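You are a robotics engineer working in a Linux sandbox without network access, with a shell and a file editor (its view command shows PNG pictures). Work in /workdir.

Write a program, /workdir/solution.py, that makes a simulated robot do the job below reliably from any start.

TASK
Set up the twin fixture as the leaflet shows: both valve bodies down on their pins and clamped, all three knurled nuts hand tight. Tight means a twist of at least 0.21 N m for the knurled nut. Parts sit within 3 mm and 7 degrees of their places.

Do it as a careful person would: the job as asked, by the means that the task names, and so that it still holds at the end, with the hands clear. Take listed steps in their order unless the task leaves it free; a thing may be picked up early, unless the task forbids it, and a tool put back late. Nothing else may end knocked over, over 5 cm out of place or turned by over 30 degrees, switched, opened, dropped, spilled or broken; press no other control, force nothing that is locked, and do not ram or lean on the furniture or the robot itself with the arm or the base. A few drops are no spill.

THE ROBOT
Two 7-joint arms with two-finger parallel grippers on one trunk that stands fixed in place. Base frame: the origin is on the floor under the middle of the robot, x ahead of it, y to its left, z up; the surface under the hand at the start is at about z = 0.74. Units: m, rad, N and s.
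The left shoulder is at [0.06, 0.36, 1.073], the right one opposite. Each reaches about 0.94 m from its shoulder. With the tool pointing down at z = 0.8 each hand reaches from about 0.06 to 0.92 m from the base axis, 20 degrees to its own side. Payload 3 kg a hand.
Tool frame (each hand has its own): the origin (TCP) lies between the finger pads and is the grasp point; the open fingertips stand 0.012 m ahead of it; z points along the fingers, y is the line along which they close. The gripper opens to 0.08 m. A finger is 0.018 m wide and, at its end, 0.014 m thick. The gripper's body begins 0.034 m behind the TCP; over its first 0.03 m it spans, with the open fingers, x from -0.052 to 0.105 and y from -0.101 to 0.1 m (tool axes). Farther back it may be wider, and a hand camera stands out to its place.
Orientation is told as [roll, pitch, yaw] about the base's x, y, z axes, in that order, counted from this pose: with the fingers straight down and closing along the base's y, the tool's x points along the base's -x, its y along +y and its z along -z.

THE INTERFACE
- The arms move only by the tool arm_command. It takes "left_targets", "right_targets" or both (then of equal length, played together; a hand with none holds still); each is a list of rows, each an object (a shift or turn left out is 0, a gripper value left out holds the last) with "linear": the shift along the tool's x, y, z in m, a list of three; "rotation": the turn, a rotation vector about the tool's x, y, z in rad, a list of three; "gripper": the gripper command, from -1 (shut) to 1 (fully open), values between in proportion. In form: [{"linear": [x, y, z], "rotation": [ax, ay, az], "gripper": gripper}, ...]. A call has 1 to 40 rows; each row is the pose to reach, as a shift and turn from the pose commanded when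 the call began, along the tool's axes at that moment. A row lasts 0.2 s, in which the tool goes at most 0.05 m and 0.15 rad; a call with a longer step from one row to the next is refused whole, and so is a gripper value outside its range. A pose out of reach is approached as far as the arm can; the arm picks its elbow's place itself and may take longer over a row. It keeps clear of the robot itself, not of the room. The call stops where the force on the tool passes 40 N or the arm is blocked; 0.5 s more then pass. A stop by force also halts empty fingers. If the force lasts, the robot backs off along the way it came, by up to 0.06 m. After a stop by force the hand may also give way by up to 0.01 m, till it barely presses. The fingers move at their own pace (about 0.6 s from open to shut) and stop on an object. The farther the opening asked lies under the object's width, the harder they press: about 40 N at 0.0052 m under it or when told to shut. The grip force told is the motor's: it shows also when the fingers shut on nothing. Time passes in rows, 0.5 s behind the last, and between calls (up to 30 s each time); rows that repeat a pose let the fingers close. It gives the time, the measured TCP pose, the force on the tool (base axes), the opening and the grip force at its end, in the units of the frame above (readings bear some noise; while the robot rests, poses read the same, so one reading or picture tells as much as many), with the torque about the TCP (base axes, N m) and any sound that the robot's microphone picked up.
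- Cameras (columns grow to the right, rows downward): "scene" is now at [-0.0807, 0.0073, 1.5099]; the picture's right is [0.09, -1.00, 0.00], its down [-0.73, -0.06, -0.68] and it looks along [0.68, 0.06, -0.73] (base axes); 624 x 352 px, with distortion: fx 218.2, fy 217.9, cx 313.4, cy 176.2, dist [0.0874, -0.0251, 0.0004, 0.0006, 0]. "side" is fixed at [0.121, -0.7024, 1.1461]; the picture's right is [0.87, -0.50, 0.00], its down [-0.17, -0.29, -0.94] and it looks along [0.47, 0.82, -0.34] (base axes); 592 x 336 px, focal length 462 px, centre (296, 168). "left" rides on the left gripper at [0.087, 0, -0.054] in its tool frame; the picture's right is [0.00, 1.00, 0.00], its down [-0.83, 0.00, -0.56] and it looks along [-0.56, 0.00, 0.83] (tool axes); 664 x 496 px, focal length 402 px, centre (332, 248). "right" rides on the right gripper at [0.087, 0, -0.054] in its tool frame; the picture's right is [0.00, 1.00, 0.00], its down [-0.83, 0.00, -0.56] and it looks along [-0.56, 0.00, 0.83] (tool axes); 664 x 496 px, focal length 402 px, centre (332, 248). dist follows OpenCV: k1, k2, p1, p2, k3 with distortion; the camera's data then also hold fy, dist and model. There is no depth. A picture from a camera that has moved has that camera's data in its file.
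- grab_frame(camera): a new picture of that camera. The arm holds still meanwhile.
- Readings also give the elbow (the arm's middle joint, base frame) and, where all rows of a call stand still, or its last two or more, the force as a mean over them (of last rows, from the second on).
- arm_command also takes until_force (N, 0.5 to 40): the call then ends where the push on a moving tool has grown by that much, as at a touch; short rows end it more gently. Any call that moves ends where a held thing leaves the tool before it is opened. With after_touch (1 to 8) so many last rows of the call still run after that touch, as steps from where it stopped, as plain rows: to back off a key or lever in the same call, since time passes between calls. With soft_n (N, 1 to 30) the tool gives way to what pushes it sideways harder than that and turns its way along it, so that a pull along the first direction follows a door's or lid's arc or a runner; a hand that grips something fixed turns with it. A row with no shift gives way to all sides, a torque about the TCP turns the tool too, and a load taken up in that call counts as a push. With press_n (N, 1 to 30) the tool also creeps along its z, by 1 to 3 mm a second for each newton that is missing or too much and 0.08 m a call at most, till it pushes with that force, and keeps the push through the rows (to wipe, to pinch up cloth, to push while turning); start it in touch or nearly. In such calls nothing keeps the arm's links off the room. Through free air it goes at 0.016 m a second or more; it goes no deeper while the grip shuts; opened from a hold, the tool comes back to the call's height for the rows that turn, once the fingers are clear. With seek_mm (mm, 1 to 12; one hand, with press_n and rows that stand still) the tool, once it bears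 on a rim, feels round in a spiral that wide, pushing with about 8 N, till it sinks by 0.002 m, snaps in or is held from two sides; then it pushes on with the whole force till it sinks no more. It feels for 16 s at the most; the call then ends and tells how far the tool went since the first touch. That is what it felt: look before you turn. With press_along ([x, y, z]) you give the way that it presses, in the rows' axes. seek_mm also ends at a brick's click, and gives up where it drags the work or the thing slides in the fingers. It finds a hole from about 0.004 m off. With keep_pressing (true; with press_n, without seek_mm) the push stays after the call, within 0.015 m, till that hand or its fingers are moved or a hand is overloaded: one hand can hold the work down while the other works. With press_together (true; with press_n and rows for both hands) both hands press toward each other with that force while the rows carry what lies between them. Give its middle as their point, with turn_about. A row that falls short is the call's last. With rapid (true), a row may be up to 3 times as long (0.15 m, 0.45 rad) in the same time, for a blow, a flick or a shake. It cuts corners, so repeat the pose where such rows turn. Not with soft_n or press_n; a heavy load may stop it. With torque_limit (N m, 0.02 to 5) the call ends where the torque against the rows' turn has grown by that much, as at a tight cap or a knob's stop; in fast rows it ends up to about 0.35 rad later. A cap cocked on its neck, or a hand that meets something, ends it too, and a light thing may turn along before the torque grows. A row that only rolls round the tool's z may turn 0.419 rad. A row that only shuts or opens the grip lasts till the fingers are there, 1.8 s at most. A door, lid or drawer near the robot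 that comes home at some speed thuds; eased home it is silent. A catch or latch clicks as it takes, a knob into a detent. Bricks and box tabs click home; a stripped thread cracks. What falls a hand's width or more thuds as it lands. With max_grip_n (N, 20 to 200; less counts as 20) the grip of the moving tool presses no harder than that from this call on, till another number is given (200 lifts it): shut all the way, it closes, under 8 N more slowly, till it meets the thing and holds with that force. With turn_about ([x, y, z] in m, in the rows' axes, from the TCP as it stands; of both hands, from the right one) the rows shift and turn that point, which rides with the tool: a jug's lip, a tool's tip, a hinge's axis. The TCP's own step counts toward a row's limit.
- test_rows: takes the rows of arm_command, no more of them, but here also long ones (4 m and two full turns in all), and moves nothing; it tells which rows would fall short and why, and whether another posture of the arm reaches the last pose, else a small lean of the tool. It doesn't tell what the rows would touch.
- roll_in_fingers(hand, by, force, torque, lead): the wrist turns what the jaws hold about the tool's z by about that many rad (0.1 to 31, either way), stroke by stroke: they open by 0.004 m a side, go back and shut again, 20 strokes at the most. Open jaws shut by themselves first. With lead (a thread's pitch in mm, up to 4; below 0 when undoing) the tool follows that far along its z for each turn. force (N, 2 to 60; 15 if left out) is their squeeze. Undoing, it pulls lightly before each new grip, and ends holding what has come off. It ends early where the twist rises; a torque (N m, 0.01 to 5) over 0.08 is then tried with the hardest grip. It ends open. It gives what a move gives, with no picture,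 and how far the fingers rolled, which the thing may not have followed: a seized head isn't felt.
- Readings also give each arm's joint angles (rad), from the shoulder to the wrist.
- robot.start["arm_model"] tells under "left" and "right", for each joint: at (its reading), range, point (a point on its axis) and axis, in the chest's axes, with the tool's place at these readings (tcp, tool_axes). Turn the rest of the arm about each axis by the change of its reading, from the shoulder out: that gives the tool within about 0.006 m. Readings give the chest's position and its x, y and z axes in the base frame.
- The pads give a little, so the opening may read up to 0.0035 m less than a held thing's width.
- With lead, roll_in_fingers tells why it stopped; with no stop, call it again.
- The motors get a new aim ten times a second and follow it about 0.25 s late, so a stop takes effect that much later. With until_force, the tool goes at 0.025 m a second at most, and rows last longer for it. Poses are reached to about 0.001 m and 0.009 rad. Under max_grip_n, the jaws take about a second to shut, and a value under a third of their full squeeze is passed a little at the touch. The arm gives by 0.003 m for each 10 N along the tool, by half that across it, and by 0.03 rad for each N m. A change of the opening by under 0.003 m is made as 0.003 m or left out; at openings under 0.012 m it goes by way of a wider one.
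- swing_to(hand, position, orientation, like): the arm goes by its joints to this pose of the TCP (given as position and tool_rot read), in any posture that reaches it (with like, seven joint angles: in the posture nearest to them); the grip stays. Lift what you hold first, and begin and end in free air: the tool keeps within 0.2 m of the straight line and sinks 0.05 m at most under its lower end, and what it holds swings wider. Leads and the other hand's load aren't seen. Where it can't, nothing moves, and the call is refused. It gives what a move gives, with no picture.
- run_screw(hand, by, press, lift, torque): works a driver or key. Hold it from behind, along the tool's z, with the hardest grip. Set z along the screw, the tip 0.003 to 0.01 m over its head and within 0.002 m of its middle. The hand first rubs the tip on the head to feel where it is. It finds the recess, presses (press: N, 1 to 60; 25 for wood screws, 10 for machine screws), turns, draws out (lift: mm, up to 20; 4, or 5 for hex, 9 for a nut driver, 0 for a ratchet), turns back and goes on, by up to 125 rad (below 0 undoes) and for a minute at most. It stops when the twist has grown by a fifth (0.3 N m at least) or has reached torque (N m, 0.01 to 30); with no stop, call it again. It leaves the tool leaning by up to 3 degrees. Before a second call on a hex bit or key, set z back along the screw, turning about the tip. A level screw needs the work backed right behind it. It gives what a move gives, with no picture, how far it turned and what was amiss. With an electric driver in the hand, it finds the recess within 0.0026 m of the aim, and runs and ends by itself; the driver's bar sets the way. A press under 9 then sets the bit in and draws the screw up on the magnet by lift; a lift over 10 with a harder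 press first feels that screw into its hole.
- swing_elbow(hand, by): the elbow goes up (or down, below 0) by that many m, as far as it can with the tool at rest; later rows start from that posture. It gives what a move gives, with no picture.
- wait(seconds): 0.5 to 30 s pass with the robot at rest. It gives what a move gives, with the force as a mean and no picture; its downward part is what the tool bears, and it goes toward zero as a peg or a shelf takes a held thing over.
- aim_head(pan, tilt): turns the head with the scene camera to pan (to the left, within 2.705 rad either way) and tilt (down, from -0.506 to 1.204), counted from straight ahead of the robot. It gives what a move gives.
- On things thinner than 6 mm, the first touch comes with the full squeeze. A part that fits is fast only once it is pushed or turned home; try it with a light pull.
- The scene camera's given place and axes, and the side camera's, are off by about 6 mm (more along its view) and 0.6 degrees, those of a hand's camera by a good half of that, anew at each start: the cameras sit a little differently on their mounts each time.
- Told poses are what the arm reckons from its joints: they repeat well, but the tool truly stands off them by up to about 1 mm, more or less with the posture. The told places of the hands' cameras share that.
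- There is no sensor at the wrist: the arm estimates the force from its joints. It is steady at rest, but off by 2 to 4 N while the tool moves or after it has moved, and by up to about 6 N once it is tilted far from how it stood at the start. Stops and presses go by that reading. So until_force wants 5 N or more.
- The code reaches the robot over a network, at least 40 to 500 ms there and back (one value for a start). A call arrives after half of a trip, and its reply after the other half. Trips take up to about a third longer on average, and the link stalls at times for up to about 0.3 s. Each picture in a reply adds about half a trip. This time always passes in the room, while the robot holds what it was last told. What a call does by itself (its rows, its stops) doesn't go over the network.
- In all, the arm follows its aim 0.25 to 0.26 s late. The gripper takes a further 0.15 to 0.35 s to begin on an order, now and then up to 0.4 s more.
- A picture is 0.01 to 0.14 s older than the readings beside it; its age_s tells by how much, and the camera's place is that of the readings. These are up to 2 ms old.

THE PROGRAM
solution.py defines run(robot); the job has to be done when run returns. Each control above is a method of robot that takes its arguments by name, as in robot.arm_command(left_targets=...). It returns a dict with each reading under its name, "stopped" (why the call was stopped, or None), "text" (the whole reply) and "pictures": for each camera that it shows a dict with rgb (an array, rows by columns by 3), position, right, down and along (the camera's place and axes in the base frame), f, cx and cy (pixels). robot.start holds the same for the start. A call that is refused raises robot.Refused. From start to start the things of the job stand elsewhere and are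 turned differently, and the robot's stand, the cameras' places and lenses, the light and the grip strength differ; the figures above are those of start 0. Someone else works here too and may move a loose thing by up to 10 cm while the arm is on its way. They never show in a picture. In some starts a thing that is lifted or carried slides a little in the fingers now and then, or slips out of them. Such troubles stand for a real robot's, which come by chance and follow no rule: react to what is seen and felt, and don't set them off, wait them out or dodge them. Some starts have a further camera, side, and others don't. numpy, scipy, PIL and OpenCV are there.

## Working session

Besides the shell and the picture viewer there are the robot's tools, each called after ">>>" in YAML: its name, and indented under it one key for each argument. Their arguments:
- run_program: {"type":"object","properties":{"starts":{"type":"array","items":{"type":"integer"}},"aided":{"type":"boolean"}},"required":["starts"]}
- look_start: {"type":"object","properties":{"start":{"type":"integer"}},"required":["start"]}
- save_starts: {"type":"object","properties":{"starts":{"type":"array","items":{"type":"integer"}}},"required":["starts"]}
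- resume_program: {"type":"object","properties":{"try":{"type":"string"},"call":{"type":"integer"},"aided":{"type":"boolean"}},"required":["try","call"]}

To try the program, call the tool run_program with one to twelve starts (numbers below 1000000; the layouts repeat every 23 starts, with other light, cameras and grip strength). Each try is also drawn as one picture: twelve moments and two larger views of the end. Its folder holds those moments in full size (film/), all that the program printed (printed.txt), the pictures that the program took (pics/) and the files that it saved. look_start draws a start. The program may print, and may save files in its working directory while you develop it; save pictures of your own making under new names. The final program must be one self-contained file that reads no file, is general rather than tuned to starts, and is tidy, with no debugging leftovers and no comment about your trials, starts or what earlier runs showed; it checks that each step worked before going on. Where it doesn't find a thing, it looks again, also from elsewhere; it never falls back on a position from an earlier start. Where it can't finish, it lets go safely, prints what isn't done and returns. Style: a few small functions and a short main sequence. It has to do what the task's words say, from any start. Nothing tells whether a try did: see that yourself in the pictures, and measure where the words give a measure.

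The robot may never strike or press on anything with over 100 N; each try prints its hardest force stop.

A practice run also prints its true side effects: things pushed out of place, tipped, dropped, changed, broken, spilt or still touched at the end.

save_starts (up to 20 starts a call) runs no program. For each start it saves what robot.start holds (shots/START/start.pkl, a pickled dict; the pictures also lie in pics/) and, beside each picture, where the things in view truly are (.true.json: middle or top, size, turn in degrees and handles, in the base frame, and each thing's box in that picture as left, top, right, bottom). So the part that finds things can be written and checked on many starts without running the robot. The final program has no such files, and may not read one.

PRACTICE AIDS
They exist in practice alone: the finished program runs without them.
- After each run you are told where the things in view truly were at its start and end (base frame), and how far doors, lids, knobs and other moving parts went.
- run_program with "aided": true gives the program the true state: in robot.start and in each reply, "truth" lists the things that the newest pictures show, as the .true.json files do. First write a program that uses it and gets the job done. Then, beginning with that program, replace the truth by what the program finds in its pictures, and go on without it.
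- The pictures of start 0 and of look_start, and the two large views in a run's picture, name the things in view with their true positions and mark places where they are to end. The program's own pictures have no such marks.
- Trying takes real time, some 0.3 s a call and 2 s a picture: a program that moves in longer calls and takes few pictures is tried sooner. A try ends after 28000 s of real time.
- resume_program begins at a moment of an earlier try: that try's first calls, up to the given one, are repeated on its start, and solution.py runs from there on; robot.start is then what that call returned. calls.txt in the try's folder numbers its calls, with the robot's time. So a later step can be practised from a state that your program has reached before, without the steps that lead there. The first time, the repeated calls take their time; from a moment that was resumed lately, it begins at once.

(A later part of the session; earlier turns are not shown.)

>>> run_program:
  starts: [0,2]
  aided: true

```text
start 0: the program ran to its end; ended at 373 s after 193 calls; force stops 0; side effects: none; picture: runs/010_start0/film.png
truly, at the start (base frame, m): locating pin middle [0.449, 0.426, 0.757], turned -53.0 degrees; locating pin middle [0.574, 0.574, 0.757], turned -28.0 degrees; locating pin middle [0.435, -0.022, 0.757], turned 67.0 degrees; locating pin middle [0.49, 0.129, 0.757], turned 22.0 degrees; heel post middle [0.549, 0.28, 0.764], turned 95.0 degrees; valve body middle [0.522, 0.422, 0.75], turned 156.0 degrees; strap clamp middle [0.901, -0.158, 0.746], turned 54.0 degrees; heel post middle [0.704, 0.264, 0.764], turned 153.0 degrees; valve body middle [0.492, 0.203, 0.75], turned 110.0 degrees; strap clamp middle [0.498,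 -0.101, 0.746], turned -109.0 degrees; bridge clamp middle [0.827, -0.228, 0.748], turned -83.0 degrees; thick washer middle [0.695, -0.198, 0.763], turned -73.0 degrees; thick washer middle [0.712, -0.256, 0.763], turned -73.0 degrees; thick washer middle [0.729, -0.313, 0.763], turned -73.0 degrees; knurled nut middle [0.536, 0.087, 0.749], turned 170.0 degrees; knurled nut middle [0.483, -0.243, 0.749], turned 94.0 degrees
truly, at the end (base frame, m): locating pin middle [0.64, 0.072, 0.765], turned -104.0 degrees; locating pin middle [0.64, 0.128, 0.765], turned -82.0 degrees; locating pin middle [0.64, 0.028, 0.765], turned 46.0 degrees; locating pin middle [0.64, 0.172, 0.765], turned 18.0 degrees; heel post middle [0.64, 0.234, 0.772], turned 73.0 degrees; valve body middle [0.64, 0.15, 0.78], turned 90.0 degrees; strap clamp middle [0.901, -0.158, 0.746], turned 54.0 degrees; heel post middle [0.64, -0.034, 0.772], turned 79.0 degrees; valve body middle [0.64, 0.05, 0.78], turned 90.0 degrees; strap clamp middle [0.64, -0.01, 0.796], turned 90.0 degrees; bridge clamp middle [0.64, 0.1, 0.793], turned -90.0 degrees; thick washer middle [0.695, -0.198, 0.763], turned -73.0 degrees; thick washer middle [0.712, -0.256, 0.763], turned -73.0 degrees; thick washer middle [0.729, -0.313, 0.763], turned -73.0 degrees; knurled nut middle [0.536, 0.087, 0.749], turned 170.0 degrees; knurled nut middle [0.483, -0.243, 0.749], turned 94.0 degrees
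0,0.049) y-90 p-0 st0.535 w-0.4
#134 t257    located [-0.  0.  0.] 0.0deg sc 1.00 loose 12  true [(array([-0.8, -0.2, -0.9]), 156.0, 0)]
#139 t268    in hand [-0.  -0.1 -0.3] [-0.2  0.   0.1] sc 0.81 w 49.9  true [(array([-0.7, -0.5, -0.2]), 90.0, 0)]
#140 t272    feel False [-0.3  0.4 -0.4] F [-0.1, -0.5, 4.8]
#143 t275    seated True [ 0.2 -0.1 -0.3] 0.73  true [(array([-0.8, -0.2, -0.9]), 90.0, 0)]
#144 t275 heel post left c0.4 w16 (0.704,0.263,0.040) y-1 p-0 st0.570 w0.9 -> (0.641,-0.034,0.048) y-75 p-0 st0.619 w0.1
#146 t279    located [-0.1  0.2  0. ] 0.0deg sc 0.94 loose 11  true [(array([-0.4,  0.4, -1.4]), 153.0, 0)]
#151 t290    in hand [ 0.1 -0.2 -0. ] [-0.1 -0.4 -0. ] sc 0.80 w 14.9  true [(array([-1.2,  0.8, -0.6]), 80.0, 0)]
#152 t293    feel False [-0.5  0.6 -0.1] F [-1.2, -2.9, 5.9]
#155 t296    seated True [-0.1  0.5 -0. ] 0.8  true [(array([-0.8,  0.4, -1.4]), 79.0, 0)]
#156 t296 heel post left c0.4 w16 (0.550,0.279,0.040) y-56 p-0 st0.418 w-0.0 -> (0.641,0.234,0.048) y-75 p-0 st0.512 w-0.3
#158 t300    located [-0.3 -0.   0. ] 0.0deg sc 0.98 loose 10  true [(array([-0.7,  0.7, -1.4]), 95.0, 0)]
#163 t307    in hand [-0.3  0.6 -0.2] [ 0.4 -1.  -0. ] sc 0.86 w 14.9  true [(array([-0.4, -0.7, -1.3]), 73.0, 1)]
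#164 t311    feel True [-0.4  0.7  0.5] F [0.1, -1.1, 2.0]
#167 t314    seated True [-0.1  0.3  0. ] 0.9  true [(array([-0.8,  0.4, -1.4]), 73.0, 0)]
#169 t318 bridge clamp right c1.7 w26 (0.833,-0.234,0.019) y98 p-0 st0.703 w0.8 -> (0.641,0.100,0.064) y90 p-0 st0.656 w0.1
#171 t322    located [-5.1  4.8  0. ] 1.6deg sc 0.99 loose 9  true [(array([-0.9,  0.9, -1.4]), -83.0, 0)]
#176 t332    in hand [ 0.3  0.2 -0.1] [0.  0.5 0.2] sc 0.77 w 25.9  true [(array([-1.5, -0. , -1.1]), -90.0, 0)]
#177 t338    feel False [ 0.7  0.9 -0.5] F [-0.9, -1.4, 2.8]
#180 t341    seated True [-0.2  0.3 -0.2] 0.87  true [(array([-0.8,  0.4, -1.4]), -90.0, 0)]
#181 t341 strap clamp right c2.6 w70 (0.499,-0.102,0.014) y162 p-0 st0.436 w1.5 -> (0.641,-0.011,0.064) y-0 p-0 st0.593 w-1.3
#183 t344    located [-0.6  0.8  0. ] 0.8deg sc 0.96 loose 8  true [(array([-0.7,  0.1, -0.9]), -109.0, 0)]
#188 t356    in hand [ 0.9 -0.2 -1.5] [ 0.1  0.5 -0. ] sc 0.89 w 69.4  true [(array([-2.4,  0.5, -0.2]), 90.0, 0)]
#189 t362    feel True [ 0.8  0.8 -0.7] F [0.2, -0.6, -0.6]
#192 t365    seated True [-0.3  0.7 -0.4] 0.79  true [(array([-0.8,  1.4, -0.9]), 90.0, 0)]
Not done (none is in sight and within reach): 10 of 17 parts are seated, 0 nuts are tight.
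#193 t373 end

start 2: the program ran to its end; ended at 230 s after 100 calls; force stops 0; side effects: none; picture: runs/010_start2/film.png
truly, at the start (base frame, m): locating pin middle [0.496, 0.006, 0.757], turned -99.0 degrees; locating pin middle [0.772, 0.211, 0.757], turned 153.0 degrees; locating pin middle [0.748, 0.284, 0.757], turned -75.0 degrees; locating pin middle [0.504, 0.077, 0.749], turned -90.0 degrees; heel post middle [0.542, 0.42, 0.764], turned -148.0 degrees; valve body middle [0.435, 0.144, 0.75], turned 123.0 degrees; strap clamp middle [0.625, -0.514, 0.746], turned 163.0 degrees; heel post middle [0.473, 0.379, 0.764], turned -138.0 degrees; valve body middle [0.431, -0.028, 0.75], turned 165.0 degrees; strap clamp middle [0.421, -0.557, 0.746], turned -37.0 degrees; bridge clamp middle [0.486, -0.273, 0.748], turned 82.0 degrees; thick washer middle [0.651, -0.296, 0.763], turned -83.0 degrees; thick washer middle [0.658, -0.355, 0.763], turned -83.0 degrees; thick washer middle [0.666, -0.415, 0.763], turned -83.0 degrees; knurled nut middle [0.424, -0.117, 0.749], turned -1.0 degrees; knurled nut middle [0.514, -0.432, 0.749], turned 84.0 degrees
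truly, at the end (base frame, m): locating pin middle [0.59, -0.122, 0.765], turned -113.0 degrees; locating pin middle [0.59, -0.078, 0.765], turned 138.0 degrees; locating pin middle [0.59, -0.022, 0.765], turned -91.0 degrees; locating pin middle [0.468, 0.003, 0.749], turned 22.0 degrees; heel post middle [0.542, 0.42, 0.764], turned -148.0 degrees; valve body middle [0.435, 0.144, 0.75], turned 123.0 degrees; strap clamp middle [0.625, -0.514, 0.746], turned 163.0 degrees; heel post middle [0.473, 0.379, 0.764], turned -138.0 degrees; valve body middle [0.431, -0.028, 0.75], turned 165.0 degrees; strap clamp middle [0.421, -0.557, 0.746], turned -37.0 degrees; bridge clamp middle [0.486, -0.273, 0.748], turned 82.0 degrees; thick washer middle [0.651, -0.296, 0.763], turned -83.0 degrees; thick washer middle [0.658, -0.355, 0.763], turned -83.0 degrees; thick washer middle [0.666, -0.415, 0.763], turned -83.0 degrees; knurled nut middle [0.424, -0.117, 0.749], turned -1.0 degrees; knurled nut middle [0.514, -0.432, 0.749], turned 84.0 degrees
.0deg sc 0.91 loose 17  true [(array([-0.1,  0.6,  0.2]), -99.0, 0)]
#44 t99    in hand [ 0.4  0.5 -1.1] [ 0.2 -0.  -0. ] sc 0.60 w 7.0  true [(array([ 0.3, -0.3,  0.6]), -113.0, 1)]
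#45 t104    feel False [ 0.4 -0.5 -0.8] F [3.2, -1.3, 4.6]
#48 t108    seated True [ 0.2 -0.3 -0.1] 0.57  true [(array([0.8, 0.6, 0.2]), -113.0, 0)]
#50 t113 locating pin left c0.5 w8 (0.772,0.209,0.037) y-60 p-0 st0.646 w-0.0 -> (0.589,-0.079,0.045) y-75 p-0 st0.605 w0.2
#52 t117    located [-0.2  0.7  0. ] 0.0deg sc 0.85 loose 16  true [(array([0.3, 1.2, 0.2]), 153.0, 0)]
#57 t128    in hand [-0.   0.6 -0.1] [-0.1 -0.2  0. ] sc 0.58 w 7.0  true [(array([0.2, 0.1, 0.4]), 138.0, 0)]
#58 t133    feel False [0.5 0.4 0.2] F [-1.8, 1.4, 6.6]
#61 t136    seated True [ 0.1 -0.4  0. ] 0.57  true [(array([0.7, 0.6, 0.2]), 138.0, 0)]
#62 t136 locating pin left c0.6 w8 (0.747,0.284,0.037) y-58 p-0 st0.610 w-0.1 -> (0.589,-0.023,0.045) y-75 p-0 st0.571 w0.1
#64 t142    located [ 0.3 -0.5  0. ] 0.0deg sc 0.93 loose 15  true [(array([0.6, 1. , 0.2]), -75.0, 0)]
#69 t153    in hand [-0.5  0.4 -0.1] [ 0.  -0.3  0. ] sc 0.74 w 7.0  true [(array([0.5, 0.5, 0.4]), -91.0, 0)]
#70 t157    feel True [ 0.7  0.5 -0.1] F [-1.5, 0.8, 0.3]
#73 t160    seated True [ 0.2 -0.1 -0. ] 0.78  true [(array([0.7, 0.6, 0.2]), -91.0, 0)]
#74 t160 locating pin STOPOVER left c15.6 w18 (0.496,0.076,0.016) y-1 p-25 st0.398 w1.4 -> (0.540,-0.106,0.044) y-135 p65 st0.633 w-0.8
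#76 t168    located [0.5 0.3 0. ] 1.1deg sc 0.72 loose 14  true [(array([-0. ,  1.1,  0.2]), -90.0, 90)]
#81 t183    in hand [-0.5 -0.1 -0.1] [-0.   0.4 -0. ] sc 0.66 w 16.8  true [(array([0.9, 0.2, 0.3]), 123.0, 1)]
#82 t186    feel False [ 0.5 -0.1 -0.1] F [-1.7, 1.5, 6.5]
#85 t190 locating pin left c0.7 w8 (0.545,-0.101,0.057) y-90 p-0 st0.585 w-0.0 -> (0.589,0.021,0.045) y-75 p-0 st0.547 w0.0
#87 t194    located [-0.  -0.9  0. ] 0.0deg sc 0.91 loose 14  true [(array([0.8, 0.5, 0.2]), 123.0, 0)]
#91 t203    STOP [509.8  21.8 815.3] 0.0 stopped in row 6 (left hand): the held thing left the tool; the commanded pose is now the measured one
locating pin: stopped in row 6 (left hand): the held thing left the tool; the commanded pose is now the measured one
#99 t218    seated False [0. 0. 0.] 0.0 
#99 t218    seated False [0. 0. 0.] 0.0 
#99 t218    seated False [0. 0. 0.] 0.0 
#99 t218    search -> False [(array([467.6,   2.2, 748.8]), 0.79, 0)]
Not done (none is in sight and within reach): 3 of 17 parts are seated, 0 nuts are tight.
#100 t230 end
```

```bash
cd /workdir; ls; wc -l src/*; cat build.sh; cat src/a_core.py src/b_vision.py
```

```text
__pycache__
ba0.py
ba1.py
build.sh
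dev
lib0.py
meas.py
mm.py
mont.py
off.py
pics
runs
shots
solution.py
src
start0
survey_collect.py
t1.py
t10.py
t11.py
t12.py
t13.py
t14.py
t15.py
t2.py
t3.py
t4.py
t5.py
t6.py
t7.py
t8.py
t9.py
tab.py
tmp
  214 src/a_core.py
  305 src/b_vision.py
  106 src/c_bench.py
  159 src/d_arm.py
  118 src/e_plan.py
  235 src/f_job.py
 1137 total
#!/bin/bash
# usage: build.sh dev/x.py  (dev build) | build.sh (final)
cd /workdir
if [ -z "$1" ]; then cat src/[a-f]_*.py > solution.py; else cat src/[a-f]_*.py dev/spy.py "$@" > solution.py; fi
python3 -m py_compile solution.py && wc -l solution.py
"""Sets up the twin fixture in the leaflet's order: pins, valve bodies, heel posts, clamps, washers, nuts.

Parts are found by fitting their outlines in the hand cameras, which are first calibrated on the fixture's
holes. Poses are 4 x 4 matrices in the base frame; a part's own origin is the middle of its foot.
"""
from collections import namedtuple
from dataclasses import dataclass
from functools import cache, cached_property
from itertools import combinations, product

import cv2
import numpy as np
from scipy.ndimage import map_coordinates
from scipy.optimize import least_squares
from scipy.spatial.transform import Rotation

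MM = 0.001
QUARTER = np.pi / 2
inv, norm = np.linalg.inv, np.linalg.norm


class Failed(Exception):
    """A step did not work out."""


# ---------------------------------------------------------------- poses

def shift(x=0.0, y=0.0, z=0.0):
    pose = np.eye(4)
    pose[:3, 3] = x, y, z
    return pose


def turn(x=0.0, y=0.0, z=0.0):
    pose = np.eye(4)
    pose[:3, :3] = cv2.Rodrigues(np.array([x, y, z], float))[0]
    return pose


def twist(six):
    return shift(*six[:3]) @ turn(*six[3:6])


def apply(pose, points):
    return points @ pose[:3, :3].T + pose[:3, 3]


def rotvec(pose):
    return Rotation.from_matrix(pose[:3, :3]).as_rotvec()


def about(point, motion):
    return shift(*point) @ motion @ shift(*-np.asarray(point))


def raised(pose, height):
    return shift(z=height) @ pose


def heading(vector):
    return np.arctan2(vector[..., 1], vector[..., 0])


def apart(pose, other):
    """How far two poses are apart; a turn counts by what it does about 0.1 m from its axis."""
    return norm((pose - other) * [0.07, 0.07, 0.07, 1], axis=(-2, -1))


def wrap(angle):
    return (angle + np.pi) % (2 * np.pi) - np.pi


def spins(count):
    return np.array([turn(z=2 * np.pi * i / count) for i in range(count)])


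SAME, DOWN = np.eye(4), turn(y=np.pi)


def tool_pose(point, yaw, pitch=0.0):
    """The tool at a point; a positive pitch raises its camera."""
    return shift(*point) @ turn(z=yaw) @ turn(y=pitch) @ DOWN


# ---------------------------------------------------------------- the things (sizes in mm)

def ring(diameter, z, x=0, y=0):
    angles = np.linspace(0, 2 * np.pi, 32, endpoint=False)
    return MM * np.c_[x + diameter / 2 * np.cos(angles), y + diameter / 2 * np.sin(angles), np.full(32, z)]


def lathe(*profile, y=0):
    return np.vstack([ring(*step, y=y) for step in profile])


def prism(width, *profile):
    return MM * np.array([[x, y, z] for x, z in profile for y in (-width / 2, width / 2)])


def block(length, width, low, high):
    return prism(width, *product((-length / 2, length / 2), (low, high)))


def lattice(*axes):
    return MM * np.array(list(product(*axes)))


def bores(low, high, *holes):
    return [(ring(d, z, x, y), way) for d, x, y in holes for z, way in ((high, 1), (low, -1))]


FLIPPED, ON_END, ON_SIDE = turn(x=np.pi), turn(y=-QUARTER), turn(x=QUARTER)


@dataclass(eq=False)
class Kind:
    name: str
    solids: list                # convex pieces
    marks: list = ()            # flat outlines, each with the way it faces (+1 up, -1 down)
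    grips: tuple = ()           # places for the pads: height, width there, the axis along that width, depth in the jaws
    entry: float = 0            # how far above its seat it first meets the fixture
    colour: str = ''
    hue: float = 0              # how far its edges show in hue rather than in brightness
    shiny: bool = False         # its sides mirror the bench, so only its marks show
    tumbles: tuple = ()         # the other ways it can lie than upright
    symmetry: int = 0           # like turns about its axis; 0 if round
    reversible: bool = False    # both ends are alike

    def __post_init__(self):
        self.points = np.vstack(self.solids)
        self.height = self.points[:, 2].max()
        self.middle = np.array([0, 0, self.height / 2])


X, Y = 0, 1
PIN = Kind('locating pin',
           [lathe((5.6, 0), (7.9, 2.3), (7.9, 12)), lathe((17, 12), (17.9, 12.5), (17.9, 21.5), (17, 22)),
            lathe((7.9, 22), (7.9, 31.7), (5.6, 34))],
           grips=((30, 7.9, Y, 7), (32, 7.9, Y, 7), (21, 17.9, Y, 8.5), (32, 7.9, Y, 9)), entry=12,
           colour='yellow', hue=0.75, tumbles=(ON_END,), reversible=True)
POST = Kind('heel post',
            [lathe((6.4, 0), (7.8, 1), (7.8, 12)), lathe((15.7, 12), (15.7, 41.8)), lathe((6, 42), (6, 47), (4, 49))],
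            grips=((32, 15.7, Y, 7), (32, 15.7, Y, 10), (31, 15.7, Y, 11.5)), entry=12, colour='red', tumbles=(ON_END,))
BODY = Kind('valve body', [block(70, 50, 0, 20)],
            [(block(69.8, 49.8, 19.9, 19.9), 1)] + bores(0, 20, (8.6, -22, 0), (8.6, 22, 0), (12, 0, -12), (12, 0, 12)),
            grips=((11, 50, Y, 7), (11, 70, X, 7)), entry=12, shiny=True, symmetry=2)
STRAP = Kind('strap clamp', [prism(25.6, (-35, 0), (-35, 12), (19, 12), (35, 5.2), (35, 0))],
             bores(0, 12, (9.4, 7, 0), (7, -23, 0)),
             grips=((7, 25.6, Y, 7), (8, 25.6, Y, 10), (4, 70, X, 9.5), (4, 70, X, 13)), entry=26,
             colour='blue', hue=0.5, tumbles=(FLIPPED, ON_SIDE, inv(ON_SIDE)), symmetry=1)
BRIDGE = Kind('bridge clamp', [block(47.7, 25.7, 5.2, 17), block(28.5, 25.7, 0, 5.2)], bores(0, 17, (9.4, 0, 0)),
              grips=((11, 25.7, Y, 7.5), (11, 25.7, Y, 11), (11, 47.7, X, 7.5)), entry=31,
              colour='yellow', hue=0.5, tumbles=(FLIPPED, ON_SIDE, ON_END), symmetry=2)
WASHER = Kind('washer', [lathe((22.8, 0.4), (22.8, 4.6))], bores(0.6, 4.4, (9, 0, 0)),
              grips=((2.5, 22.8, Y, 8), (2.5, 22.8, Y, 10.3)), entry=9, reversible=True)
NUT = Kind('knurled nut', [lathe((18, 0), (18, 8)), lathe((29.6, 8.5), (29.6, 18.5))], bores(1, 17.8, (7.8, 0, 0)),
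           grips=((13.5, 29.6, Y, 4.5), (13.5, 29.6, Y, 8), (13.5, 29.6, Y, 11)), entry=2,
           colour='dark', tumbles=(FLIPPED, ON_END))
KINDS = (PIN, BODY, POST, BRIDGE, STRAP, WASHER, NUT)

# The fixture's origin is the middle of its top; its y runs along the studs.
HOLES = [(8.3, 0, y) for y in (-134, -72, -28, 28, 72, 134)]
SCREWS = [(12.8, x, y) for x in (-40, 40) for y in (-148, 148)]
STUDS = (-104, 0, 104)
PLATE = Kind('fixture', [block(112, 324, -20, 0)] + [lathe((9, 0), (9, 56), y=y) for y in STUDS],
             [(ring(d, 0, x, y), 1) for d, x, y in HOLES + SCREWS], shiny=True)

# The leaflet's steps: each part with its seat on the fixture (y, z and turn).
STEPS = ([(PIN, y, -12, 0) for y in (-72, -28, 28, 72)] + [(BODY, y, 10, QUARTER) for y in (-50.6, 50.6)]
         + [(POST, y, -12, 0) for y in (-134, 134)]
         + [(BRIDGE, 0, 25, QUARTER), (STRAP, -111, 30, QUARTER), (STRAP, 111, 30, -QUARTER)]
         + [(WASHER, y, 42, 0) for y in STUDS] + [(NUT, y, 47, 0) for y in STUDS])

# A washer is let go on its stud and a nut is set on the stud's tip, so far above their seats.
LET_GO = {WASHER: 5 * MM, NUT: 7.8 * MM}

# The leaflet leans back from the front edge of its foot; the washers wait on a board's pegs.
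LEAFLET = [apply(shift(x * MM), block(10, 432, 0, min(8 + 1.75 * x, 265))) for x in range(2, 200, 10)]
PEGS = (-60, 0, 60)
BOARD = [block(62, 196, 0, 12)] + [lathe((20, 0), (20, 20.5), y=y) for y in PEGS]


@dataclass(eq=False)
class Part:
    kind: Kind
    pose: np.ndarray
    score: float = 1.0

    @property
    def middle(self):
        return apply(self.pose, self.kind.middle)

    @property
    def solids(self):
        return [apply(self.pose, solid) for solid in self.kind.solids]

    def distance(self, other):
        return norm(self.middle - other.middle)

    def lean(self, other):
        """The angle between the two poses, as far as it shows."""
        axes = (self.pose[:3, :3] * other.pose[:3, :3]).sum(0)
        upward = abs(axes[2]) if self.kind.reversible else axes[2]
        forward = (1, axes[0], abs(axes[0]))[self.kind.symmetry]
        return np.arccos(np.clip(min(upward, forward), -1, 1))

    def matches(self, other, distance=4 * MM, angle=0.3):
        return self.kind is other.kind and self.distance(other) < distance and self.lean(other) < angle


def resting(kind, attitude, point):
    """The pose of a part that lies on a level top with its middle over the point."""
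    pose = attitude @ shift(*-kind.middle)
    return shift(point[0], point[1], point[2] - apply(pose, kind.points)[:, 2].min()) @ pose


# ---------------------------------------------------------------- pictures

CAMERA = np.array([[0, -0.8268, -0.5625, 0.0867], [1, 0, 0, 0], [0, -0.5625, 0.8268, -0.0538], [0, 0, 0, 1]])
ON_BENCH = (0.02, 0.02, 0, 0, 0, 0.3)


def disc(size):
    return cv2.getStructuringElement(cv2.MORPH_ELLIPSE, (size, size))


def hull(pixels):
    return cv2.convexHull(pixels.astype(np.float32))


def paint(image, pixels, value=1):
    cv2.fillConvexPoly(image, np.round(hull(pixels) * 16).astype(np.int32), value, shift=4)


def pad_boxes(width):
    """The two fingertips at an opening, in the tool's frame."""
    return [apply(shift(y=side * (width / 2 + 7 * MM)), block(18, 14, -6, 12)) for side in (-1, 1)]


@dataclass
class Calibration:
    mount: np.ndarray           # how the camera sits off its told place on the hand
    base: np.ndarray            # how the arm's reckoning is off the other arm's
    bench_colour: np.ndarray = None


class View:
    """A picture of a hand's camera, taken with the fingers this wide apart."""

    def __init__(self, picture, width, calibration):
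        axes = np.array([picture['right'], picture['down'], picture['along']]).T
        self.told = shift(*picture['position']) @ turn(*Rotation.from_matrix(axes).as_rotvec())
        self.rgb = cv2.GaussianBlur(np.asarray(picture['rgb'], np.float32), (0, 0), 0.7)
        self.f, self.centre = picture['f'], np.array([picture['cx'], picture['cy']]) - 0.5
        self.size = np.array(self.rgb.shape[1::-1])
        self.width = width
        self.correct(calibration)

    def correct(self, calibration):
        self.tool, self.camera = calibration.base @ self.told @ inv(CAMERA), calibration.base @ self.told @ calibration.mount
        self.to_camera, self.eye, self.calibration = inv(self.camera), self.camera[:3, 3], calibration

    def project(self, points):
        local = apply(self.to_camera, np.atleast_2d(points))
        return self.centre + self.f * local[:, :2] / np.maximum(local[:, 2:], 0.01)

    def on_level(self, pixels, z):
        """Where the rays through these pixels meet the height z."""
        pixels = np.atleast_2d(pixels)
        rays = np.c_[(pixels - self.centre) / self.f, np.ones(len(pixels))] @ self.camera[:3, :3].T
        return self.eye + rays * (z - self.eye[2]) / np.minimum(rays[:, 2:], -0.01)

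    def shows(self, pixels, margin=3):
        return ((pixels > margin) & (pixels < self.size - 1 - margin)).all(axis=1)

    def cover(self, solids):
        """The mask of the pixels that these convex solids take up."""
        mask = np.zeros(self.rgb.shape[:2], np.uint8)
        for solid in solids:
            paint(mask, self.project(solid))
        return mask

    @cached_property
    def free(self):
        """The mask of the pixels that the fingers leave free."""
        pads = pad_boxes(self.width)
        roots = [np.vstack([pad[::2], pad + [0, np.sign(pad[0, 1]) * 14 * MM, -30 * MM]]) for pad in pads]
        return 1 - cv2.dilate(self.cover([apply(self.tool, solid) for solid in pads + roots]), disc(13))

    def sees(self, points):
        pixels = self.project(points)
        return self.shows(pixels, 0).all() and self.free[tuple(pixels.astype(int).T[::-1])].all()

    @cached_property
    def masks(self):
        """The pixels sorted by their colour against the bench's own green."""
        image = cv2.GaussianBlur(self.rgb, (0, 0), 0.8) / self.calibration.bench_colour + 0.02
        red, light, blue = image[..., 0] / image[..., 1], image[..., 1], image[..., 2] / image[..., 1]
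        masks = {'red': (red > 2.0) & (blue > 0.7), 'yellow': (blue < 0.84) & (red > 1.08), 'blue': blue > 1.38}
        plain = ~(masks['red'] | masks['yellow'] | masks['blue'])
        masks['dark'] = plain & ((blue > 1.055) & (light < 1.3) | (light < 0.36))
        masks['bench'] = plain & (red < 1.12) & (abs(blue - 1) < 0.08) & (light > 0.3)
        return {name: cv2.morphologyEx(mask.astype(np.uint8), cv2.MORPH_CLOSE, disc(3)) & self.free for name, mask in masks.items()}


def outline(view, kind, pose):
    """Points along the edges that a part shows, with the edges' normals in the picture."""
    eye = apply(inv(pose), view.eye)
    solids = [] if kind.shiny else kind.solids
    shapes = [apply(pose, s) for s in solids + [m for m, way in kind.marks if way * (eye[2] - m[0, 2]) > 0.015]]
    flat = [view.project(shape) for shape in shapes]
    points, normals = [np.empty((0, 3))], [np.empty((0, 2))]
    for index, (shape, pixels) in enumerate(zip(shapes, flat)):
        loop = cv2.convexHull(pixels.astype(np.float32), returnPoints=False).ravel()
        loop = np.r_[loop, loop[0]]
        steps = np.diff(pixels[loop], axis=0)
        lengths = np.r_[0, np.cumsum(norm(steps, axis=1))]
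        at = np.linspace(0, lengths[-1], int(np.clip(lengths[-1] / 2, 12, 150)), endpoint=False)
        along = steps[np.searchsorted(lengths, at, 'right').clip(1, len(steps)) - 1]
        spots = np.c_[tuple(np.interp(at, lengths, shape[loop, axis]) for axis in range(3))]
        others = [hull(flat[i]) for i in range(len(solids)) if i != index and index < len(solids)]
        free = [all(cv2.pointPolygonTest(h, tuple(p), True) < -0.7 for h in others) for p in view.project(spots)]
        points.append(spots[free])
        normals.append((along[:, ::-1] * [1, -1] / (norm(along, axis=1, keepdims=True) + 1e-9))[free])
    return np.vstack(points), np.vstack(normals)


def hidden(view, points, boxes):
    """Which points lie behind any of the boxes, which are square to the tool."""
    to_tool = inv(view.tool)
    eye, rays = apply(to_tool, view.eye), (points - view.eye) @ to_tool[:3, :3].T + 1e-12
    behind = np.zeros(len(points), bool)
    for box in boxes:
        near, far = np.sort([(box.min(0) - 0.4 * MM - eye) / rays, (box.max(0) + 0.4 * MM - eye) / rays], axis=0)
        behind |= (near.max(1) < far.min(1)) & (near.max(1) < 1)
    return behind


def edges(view, kind, pose, reach):
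    """For each outline point in sight: the point, its normal, the nearest strong edge, and whether there is one."""
    points, normals = outline(view, kind, pose)
    pixels = view.project(points)
    seen = view.shows(pixels) & ~hidden(view, points, pad_boxes(view.width))
    points, normals, pixels = points[seen], normals[seen], pixels[seen]
    offsets = np.arange(-reach - 0.5, reach + 0.6, 0.25)
    probes = pixels[:, None] + offsets[:, None] * normals[:, None]
    colours = np.stack([map_coordinates(view.rgb[..., c], probes.T[::-1], order=1, mode='nearest').T for c in range(3)], -1)
    light = colours.sum(2, keepdims=True) + 30
    shades = np.dstack([(1 - kind.hue) * colours / np.sqrt(light.mean(1, keepdims=True)), 27 * kind.hue * colours / light])
    slope = norm(shades[:, 4:] - shades[:, :-4], axis=2)
    offsets = offsets[2:-2]
    best = (slope * np.exp(-0.5 * (offsets / reach) ** 2)).argmax(1)
    peak = slope[np.arange(len(best)), best]
    weights = np.maximum(slope - 0.7 * peak[:, None], 0) * (abs(offsets - offsets[best, None]) <= 1.5)
    found = (weights * offsets).sum(1) / (weights.sum(1) + 1e-9)
    return points, normals, pixels + found[:, None] * normals, (peak > 0.3) & (abs(found) < reach - 0.3)


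def fit(views, kind, pose, slack=ON_BENCH, axes=SAME, reaches=(5, 3, 2)):
    """Moves a pose till its outline lies on the pictures' edges; gives it and the share of the outline that does.

    slack is how far it may be off along and about the given axes.
    """
    frame = shift(*apply(pose, kind.middle)) @ turn(*rotvec(axes))
    slack, moved = np.array(slack, float), np.zeros(6)
    posed = lambda six: frame @ twist(six) @ inv(frame) @ pose
    for reach in reaches:
        found = [(view, *edges(view, kind, posed(moved), reach)) for view in views]
        to_part, sharp = inv(posed(moved)), np.concatenate([entry[4] for entry in found])
        if sharp.sum() < 12:
            return pose, 0.0

        def misses(six):
            motion = posed(six) @ to_part
            return np.concatenate([((v.project(apply(motion, p)) - q) * n).sum(1) for v, p, n, q, _ in found])[sharp]

        miss = misses(moved)
        slopes = np.array([(misses(moved + 1e-5 * unit) - miss) / 1e-5 * s for unit, s in zip(np.eye(6), slack)]).T
        step, so_far = np.zeros(6), moved / np.maximum(slack, 1e-12)
        for scale in np.geomspace(reach / 2, 0.5, 6):
            weighted = slopes.T * 0.2 / (1 + ((miss + slopes @ step) / scale) ** 2)
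            step = -np.linalg.solve(weighted @ slopes + np.eye(6), weighted @ miss + so_far)
        moved = moved + step * slack
    return posed(moved), float((abs(misses(moved)) < 0.8).sum() / len(sharp))


def spots(view, contrasts=(0.66,)):
    """The middles of the small, round, dark spots in a picture: holes and screw heads."""
    grey, found = view.rgb.mean(2) + 1, []
    against = grey / cv2.morphologyEx(grey, cv2.MORPH_CLOSE, disc(31))
    for contrast in contrasts:
        for contour in cv2.findContours((against < contrast).astype(np.uint8), cv2.RETR_LIST, cv2.CHAIN_APPROX_NONE)[0]:
            if len(contour) >= 8:
                middle, (short, long), _ = cv2.fitEllipse(contour)
                oval = cv2.contourArea(contour) > 0.68 * short * long and 2.5 < short and long < min(45, 3 * short)
                if oval and all(norm(np.subtract(middle, other)) > 1.5 for other in found):
                    found.append(middle)
    return np.reshape(found, (-1, 2))


def find_plate(view, z):
    """The fixture's pose that explains most dark spots in a picture, and how many these are."""
    pattern = MM * np.array([(x, y, 0) for _, x, y in HOLES + SCREWS])
    holes, best = view.on_level(spots(view), z), (None, 0)
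    for a, b in combinations(holes[np.argsort(holes[:, 1])], 2):
        for c, d in combinations(pattern[:len(HOLES)], 2):
            if abs(norm(b - a) - (d - c)[1]) < 5 * MM:
                pose = shift(*(a + b) / 2) @ turn(z=heading(b - a) - QUARTER) @ shift(*-(c + d) / 2)
                count = (norm(apply(pose, pattern)[:, None] - holes, axis=2).min(1) < 4 * MM).sum()
                best = max(best, (pose, count), key=lambda entry: entry[1])
    return best


def solve_mount(views, plate):
    """The camera mount and the fixture's pose that agree best with these pictures of its holes."""
    found = []
    for view in views:
        pose, count = find_plate(view, plate[2, 3])
        if count >= 5 and norm(pose - plate) < 0.05:
            pose, _ = fit([view], PLATE, pose, (0.01, 0.01, 0.01, 0.03, 0.03, 0.03))
            points, normals, pixels, sharp = edges(view, PLATE, pose, 2)
            found.append((view, apply(inv(pose), points[sharp]), normals[sharp], pixels[sharp]))
    if len(found) < 3:
        raise Failed('the fixture shows in too few pictures to calibrate on')

    def misses(x):
        pose = plate @ twist([*x[6:9], 0, 0, x[9]])
        for view in views:
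            view.correct(Calibration(twist(x[:6]), SAME))
        return np.concatenate([((v.project(apply(pose, p)) - q) * n).sum(1) for v, p, n, q in found] + [x[:6] * 100])

    x = least_squares(misses, np.zeros(10), loss='soft_l1', f_scale=0.5, x_scale=MM).x
    if np.median(abs(misses(x))) > 0.7:
        raise Failed('the camera could not be calibrated')
    return twist(x[:6]), plate @ twist([*x[6:9], 0, 0, x[9]])


def bench_colour(views, fixture):
    points = apply(fixture, lattice(range(-220, 120, 20), range(-500, 500, 20), [-20]))
    points = points[abs(apply(inv(fixture), points)[:, :2] / [0.09, 0.2]).max(1) > 1]
    return np.median([view.rgb[tuple(view.project(point)[0, ::-1].astype(int))]
                      for view in views for point in points if view.sees(point)], axis=0)


# ---------------------------------------------------------------- finding parts

def blob_guesses(view, kind, contour, z, bears):
    """For each way a part can lie, the pose whose shape is most like a blob of its colour."""
    x, y, width, height = cv2.boundingRect(contour)
    corner = np.array([x - width // 2, y - height // 2])
    blob = cv2.fillPoly(np.zeros((2 * height, 2 * width), np.uint8), [contour - corner], 1)
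    middle = np.argwhere(blob).mean(0)[::-1] + corner

    def likeness(pose):
        shape = np.zeros_like(blob)
        for solid in kind.solids:
            paint(shape, view.project(apply(pose, solid)) - corner)
        return (shape & blob).sum() / (shape | blob).sum()

    for rest in (SAME, *kind.tumbles):
        level = apply(resting(kind, rest, (0, 0, z)), kind.middle)[2]
        point = np.r_[view.on_level(middle, level)[0, :2], z]
        if bears(point) and likeness(resting(kind, rest, point)) > 0.15:
            turns = 1 if kind.symmetry == 0 and abs(rest[2, 2]) > 0.9 else 24
            pose = max((resting(kind, spin @ rest, point) for spin in spins(turns)), key=likeness)
            if likeness(pose) > 0.5:
                yield pose
                if turns > 1 and not kind.reversible:
                    yield about(point, turn(z=np.pi)) @ pose


def guesses(view, kind, marks, ground, z, bears):
    """Rough poses on a top at height z, from coloured blobs and from holes."""
    if kind.colour:
        for contour in cv2.findContours(view.masks[kind.colour] & ground, cv2.RETR_EXTERNAL, cv2.CHAIN_APPROX_SIMPLE)[0]:
            if 60 < cv2.contourArea(contour) < 40000:
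                yield from blob_guesses(view, kind, contour, z, bears)
    holes = view.on_level(marks, z + kind.height - MM) * [1, 1, 0] + [0, 0, z]
    holes = holes[bears(holes)]
    if kind in (WASHER, NUT):
        yield from (shift(*hole) for hole in holes)
    if kind is BODY:
        for (a, b), (spacing, yaw) in product(combinations(holes, 2), ((44 * MM, 0), (24 * MM, QUARTER))):
            if abs(norm(b - a) - spacing) < 2 * MM and (norm(holes - (a + b) / 2, axis=1) < 24 * MM).sum() >= 3:
                yield shift(*(a + b) / 2) @ turn(z=heading(b - a) + yaw)


def colour_match(view, part):
    """How well a part's shape agrees with the patch of its colour, from 0 to 1."""
    if not part.kind.colour:
        return 1.0
    shape = view.cover(part.solids) & view.free
    patch = view.masks[part.kind.colour] & cv2.dilate(shape, np.ones((2 * int(np.sqrt(shape.sum()) / 6) + 1,) * 2))
    return min(1.0, (shape & patch).sum() / max((shape | patch).sum(), 1) / (0.6 if part.kind is NUT else 0.85))


def sighting(view, kind, pose):
    """Fits a guess to a picture and scores it; a part is upright unless it clearly isn't."""
    if not view.sees(apply(pose, kind.middle)) or colour_match(view, Part(kind, pose)) < 0.3:
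        return Part(kind, pose, 0.0)
    part = Part(kind, *fit([view], kind, pose, reaches=(5, 3, 2) if kind.colour else (2.5, 2)))
    part.score *= colour_match(view, part) * (1.0 if pose[2, 2] > 0.9 else 0.9)
    return part


def vote(views, seen):
    """The parts that the pictures agree on, best first; each explains away other sightings of its pixels."""
    def support(part):
        scores = [max((other.score for other in found if part.matches(other)), default=0) for found in seen]
        return sum(scores) / sum(score > 0 or view.sees(apply(part.pose, part.kind.points)) for view, score in zip(views, scores))

    parts = []
    while any(seen):
        best = max((part for found in seen for part in found), key=lambda part: support(part) + 0.01 * part.score)
        parts.append(Part(best.kind, best.pose, support(best)))
        shapes = [hull(view.project(np.vstack(best.solids))) for view in views]
        seen = [[part for part in found if cv2.pointPolygonTest(shape, tuple(view.project(part.middle)[0]), True) < -3]
                for view, shape, found in zip(views, shapes, seen)]
    return [part for part in parts if part.score > 0.25]
```

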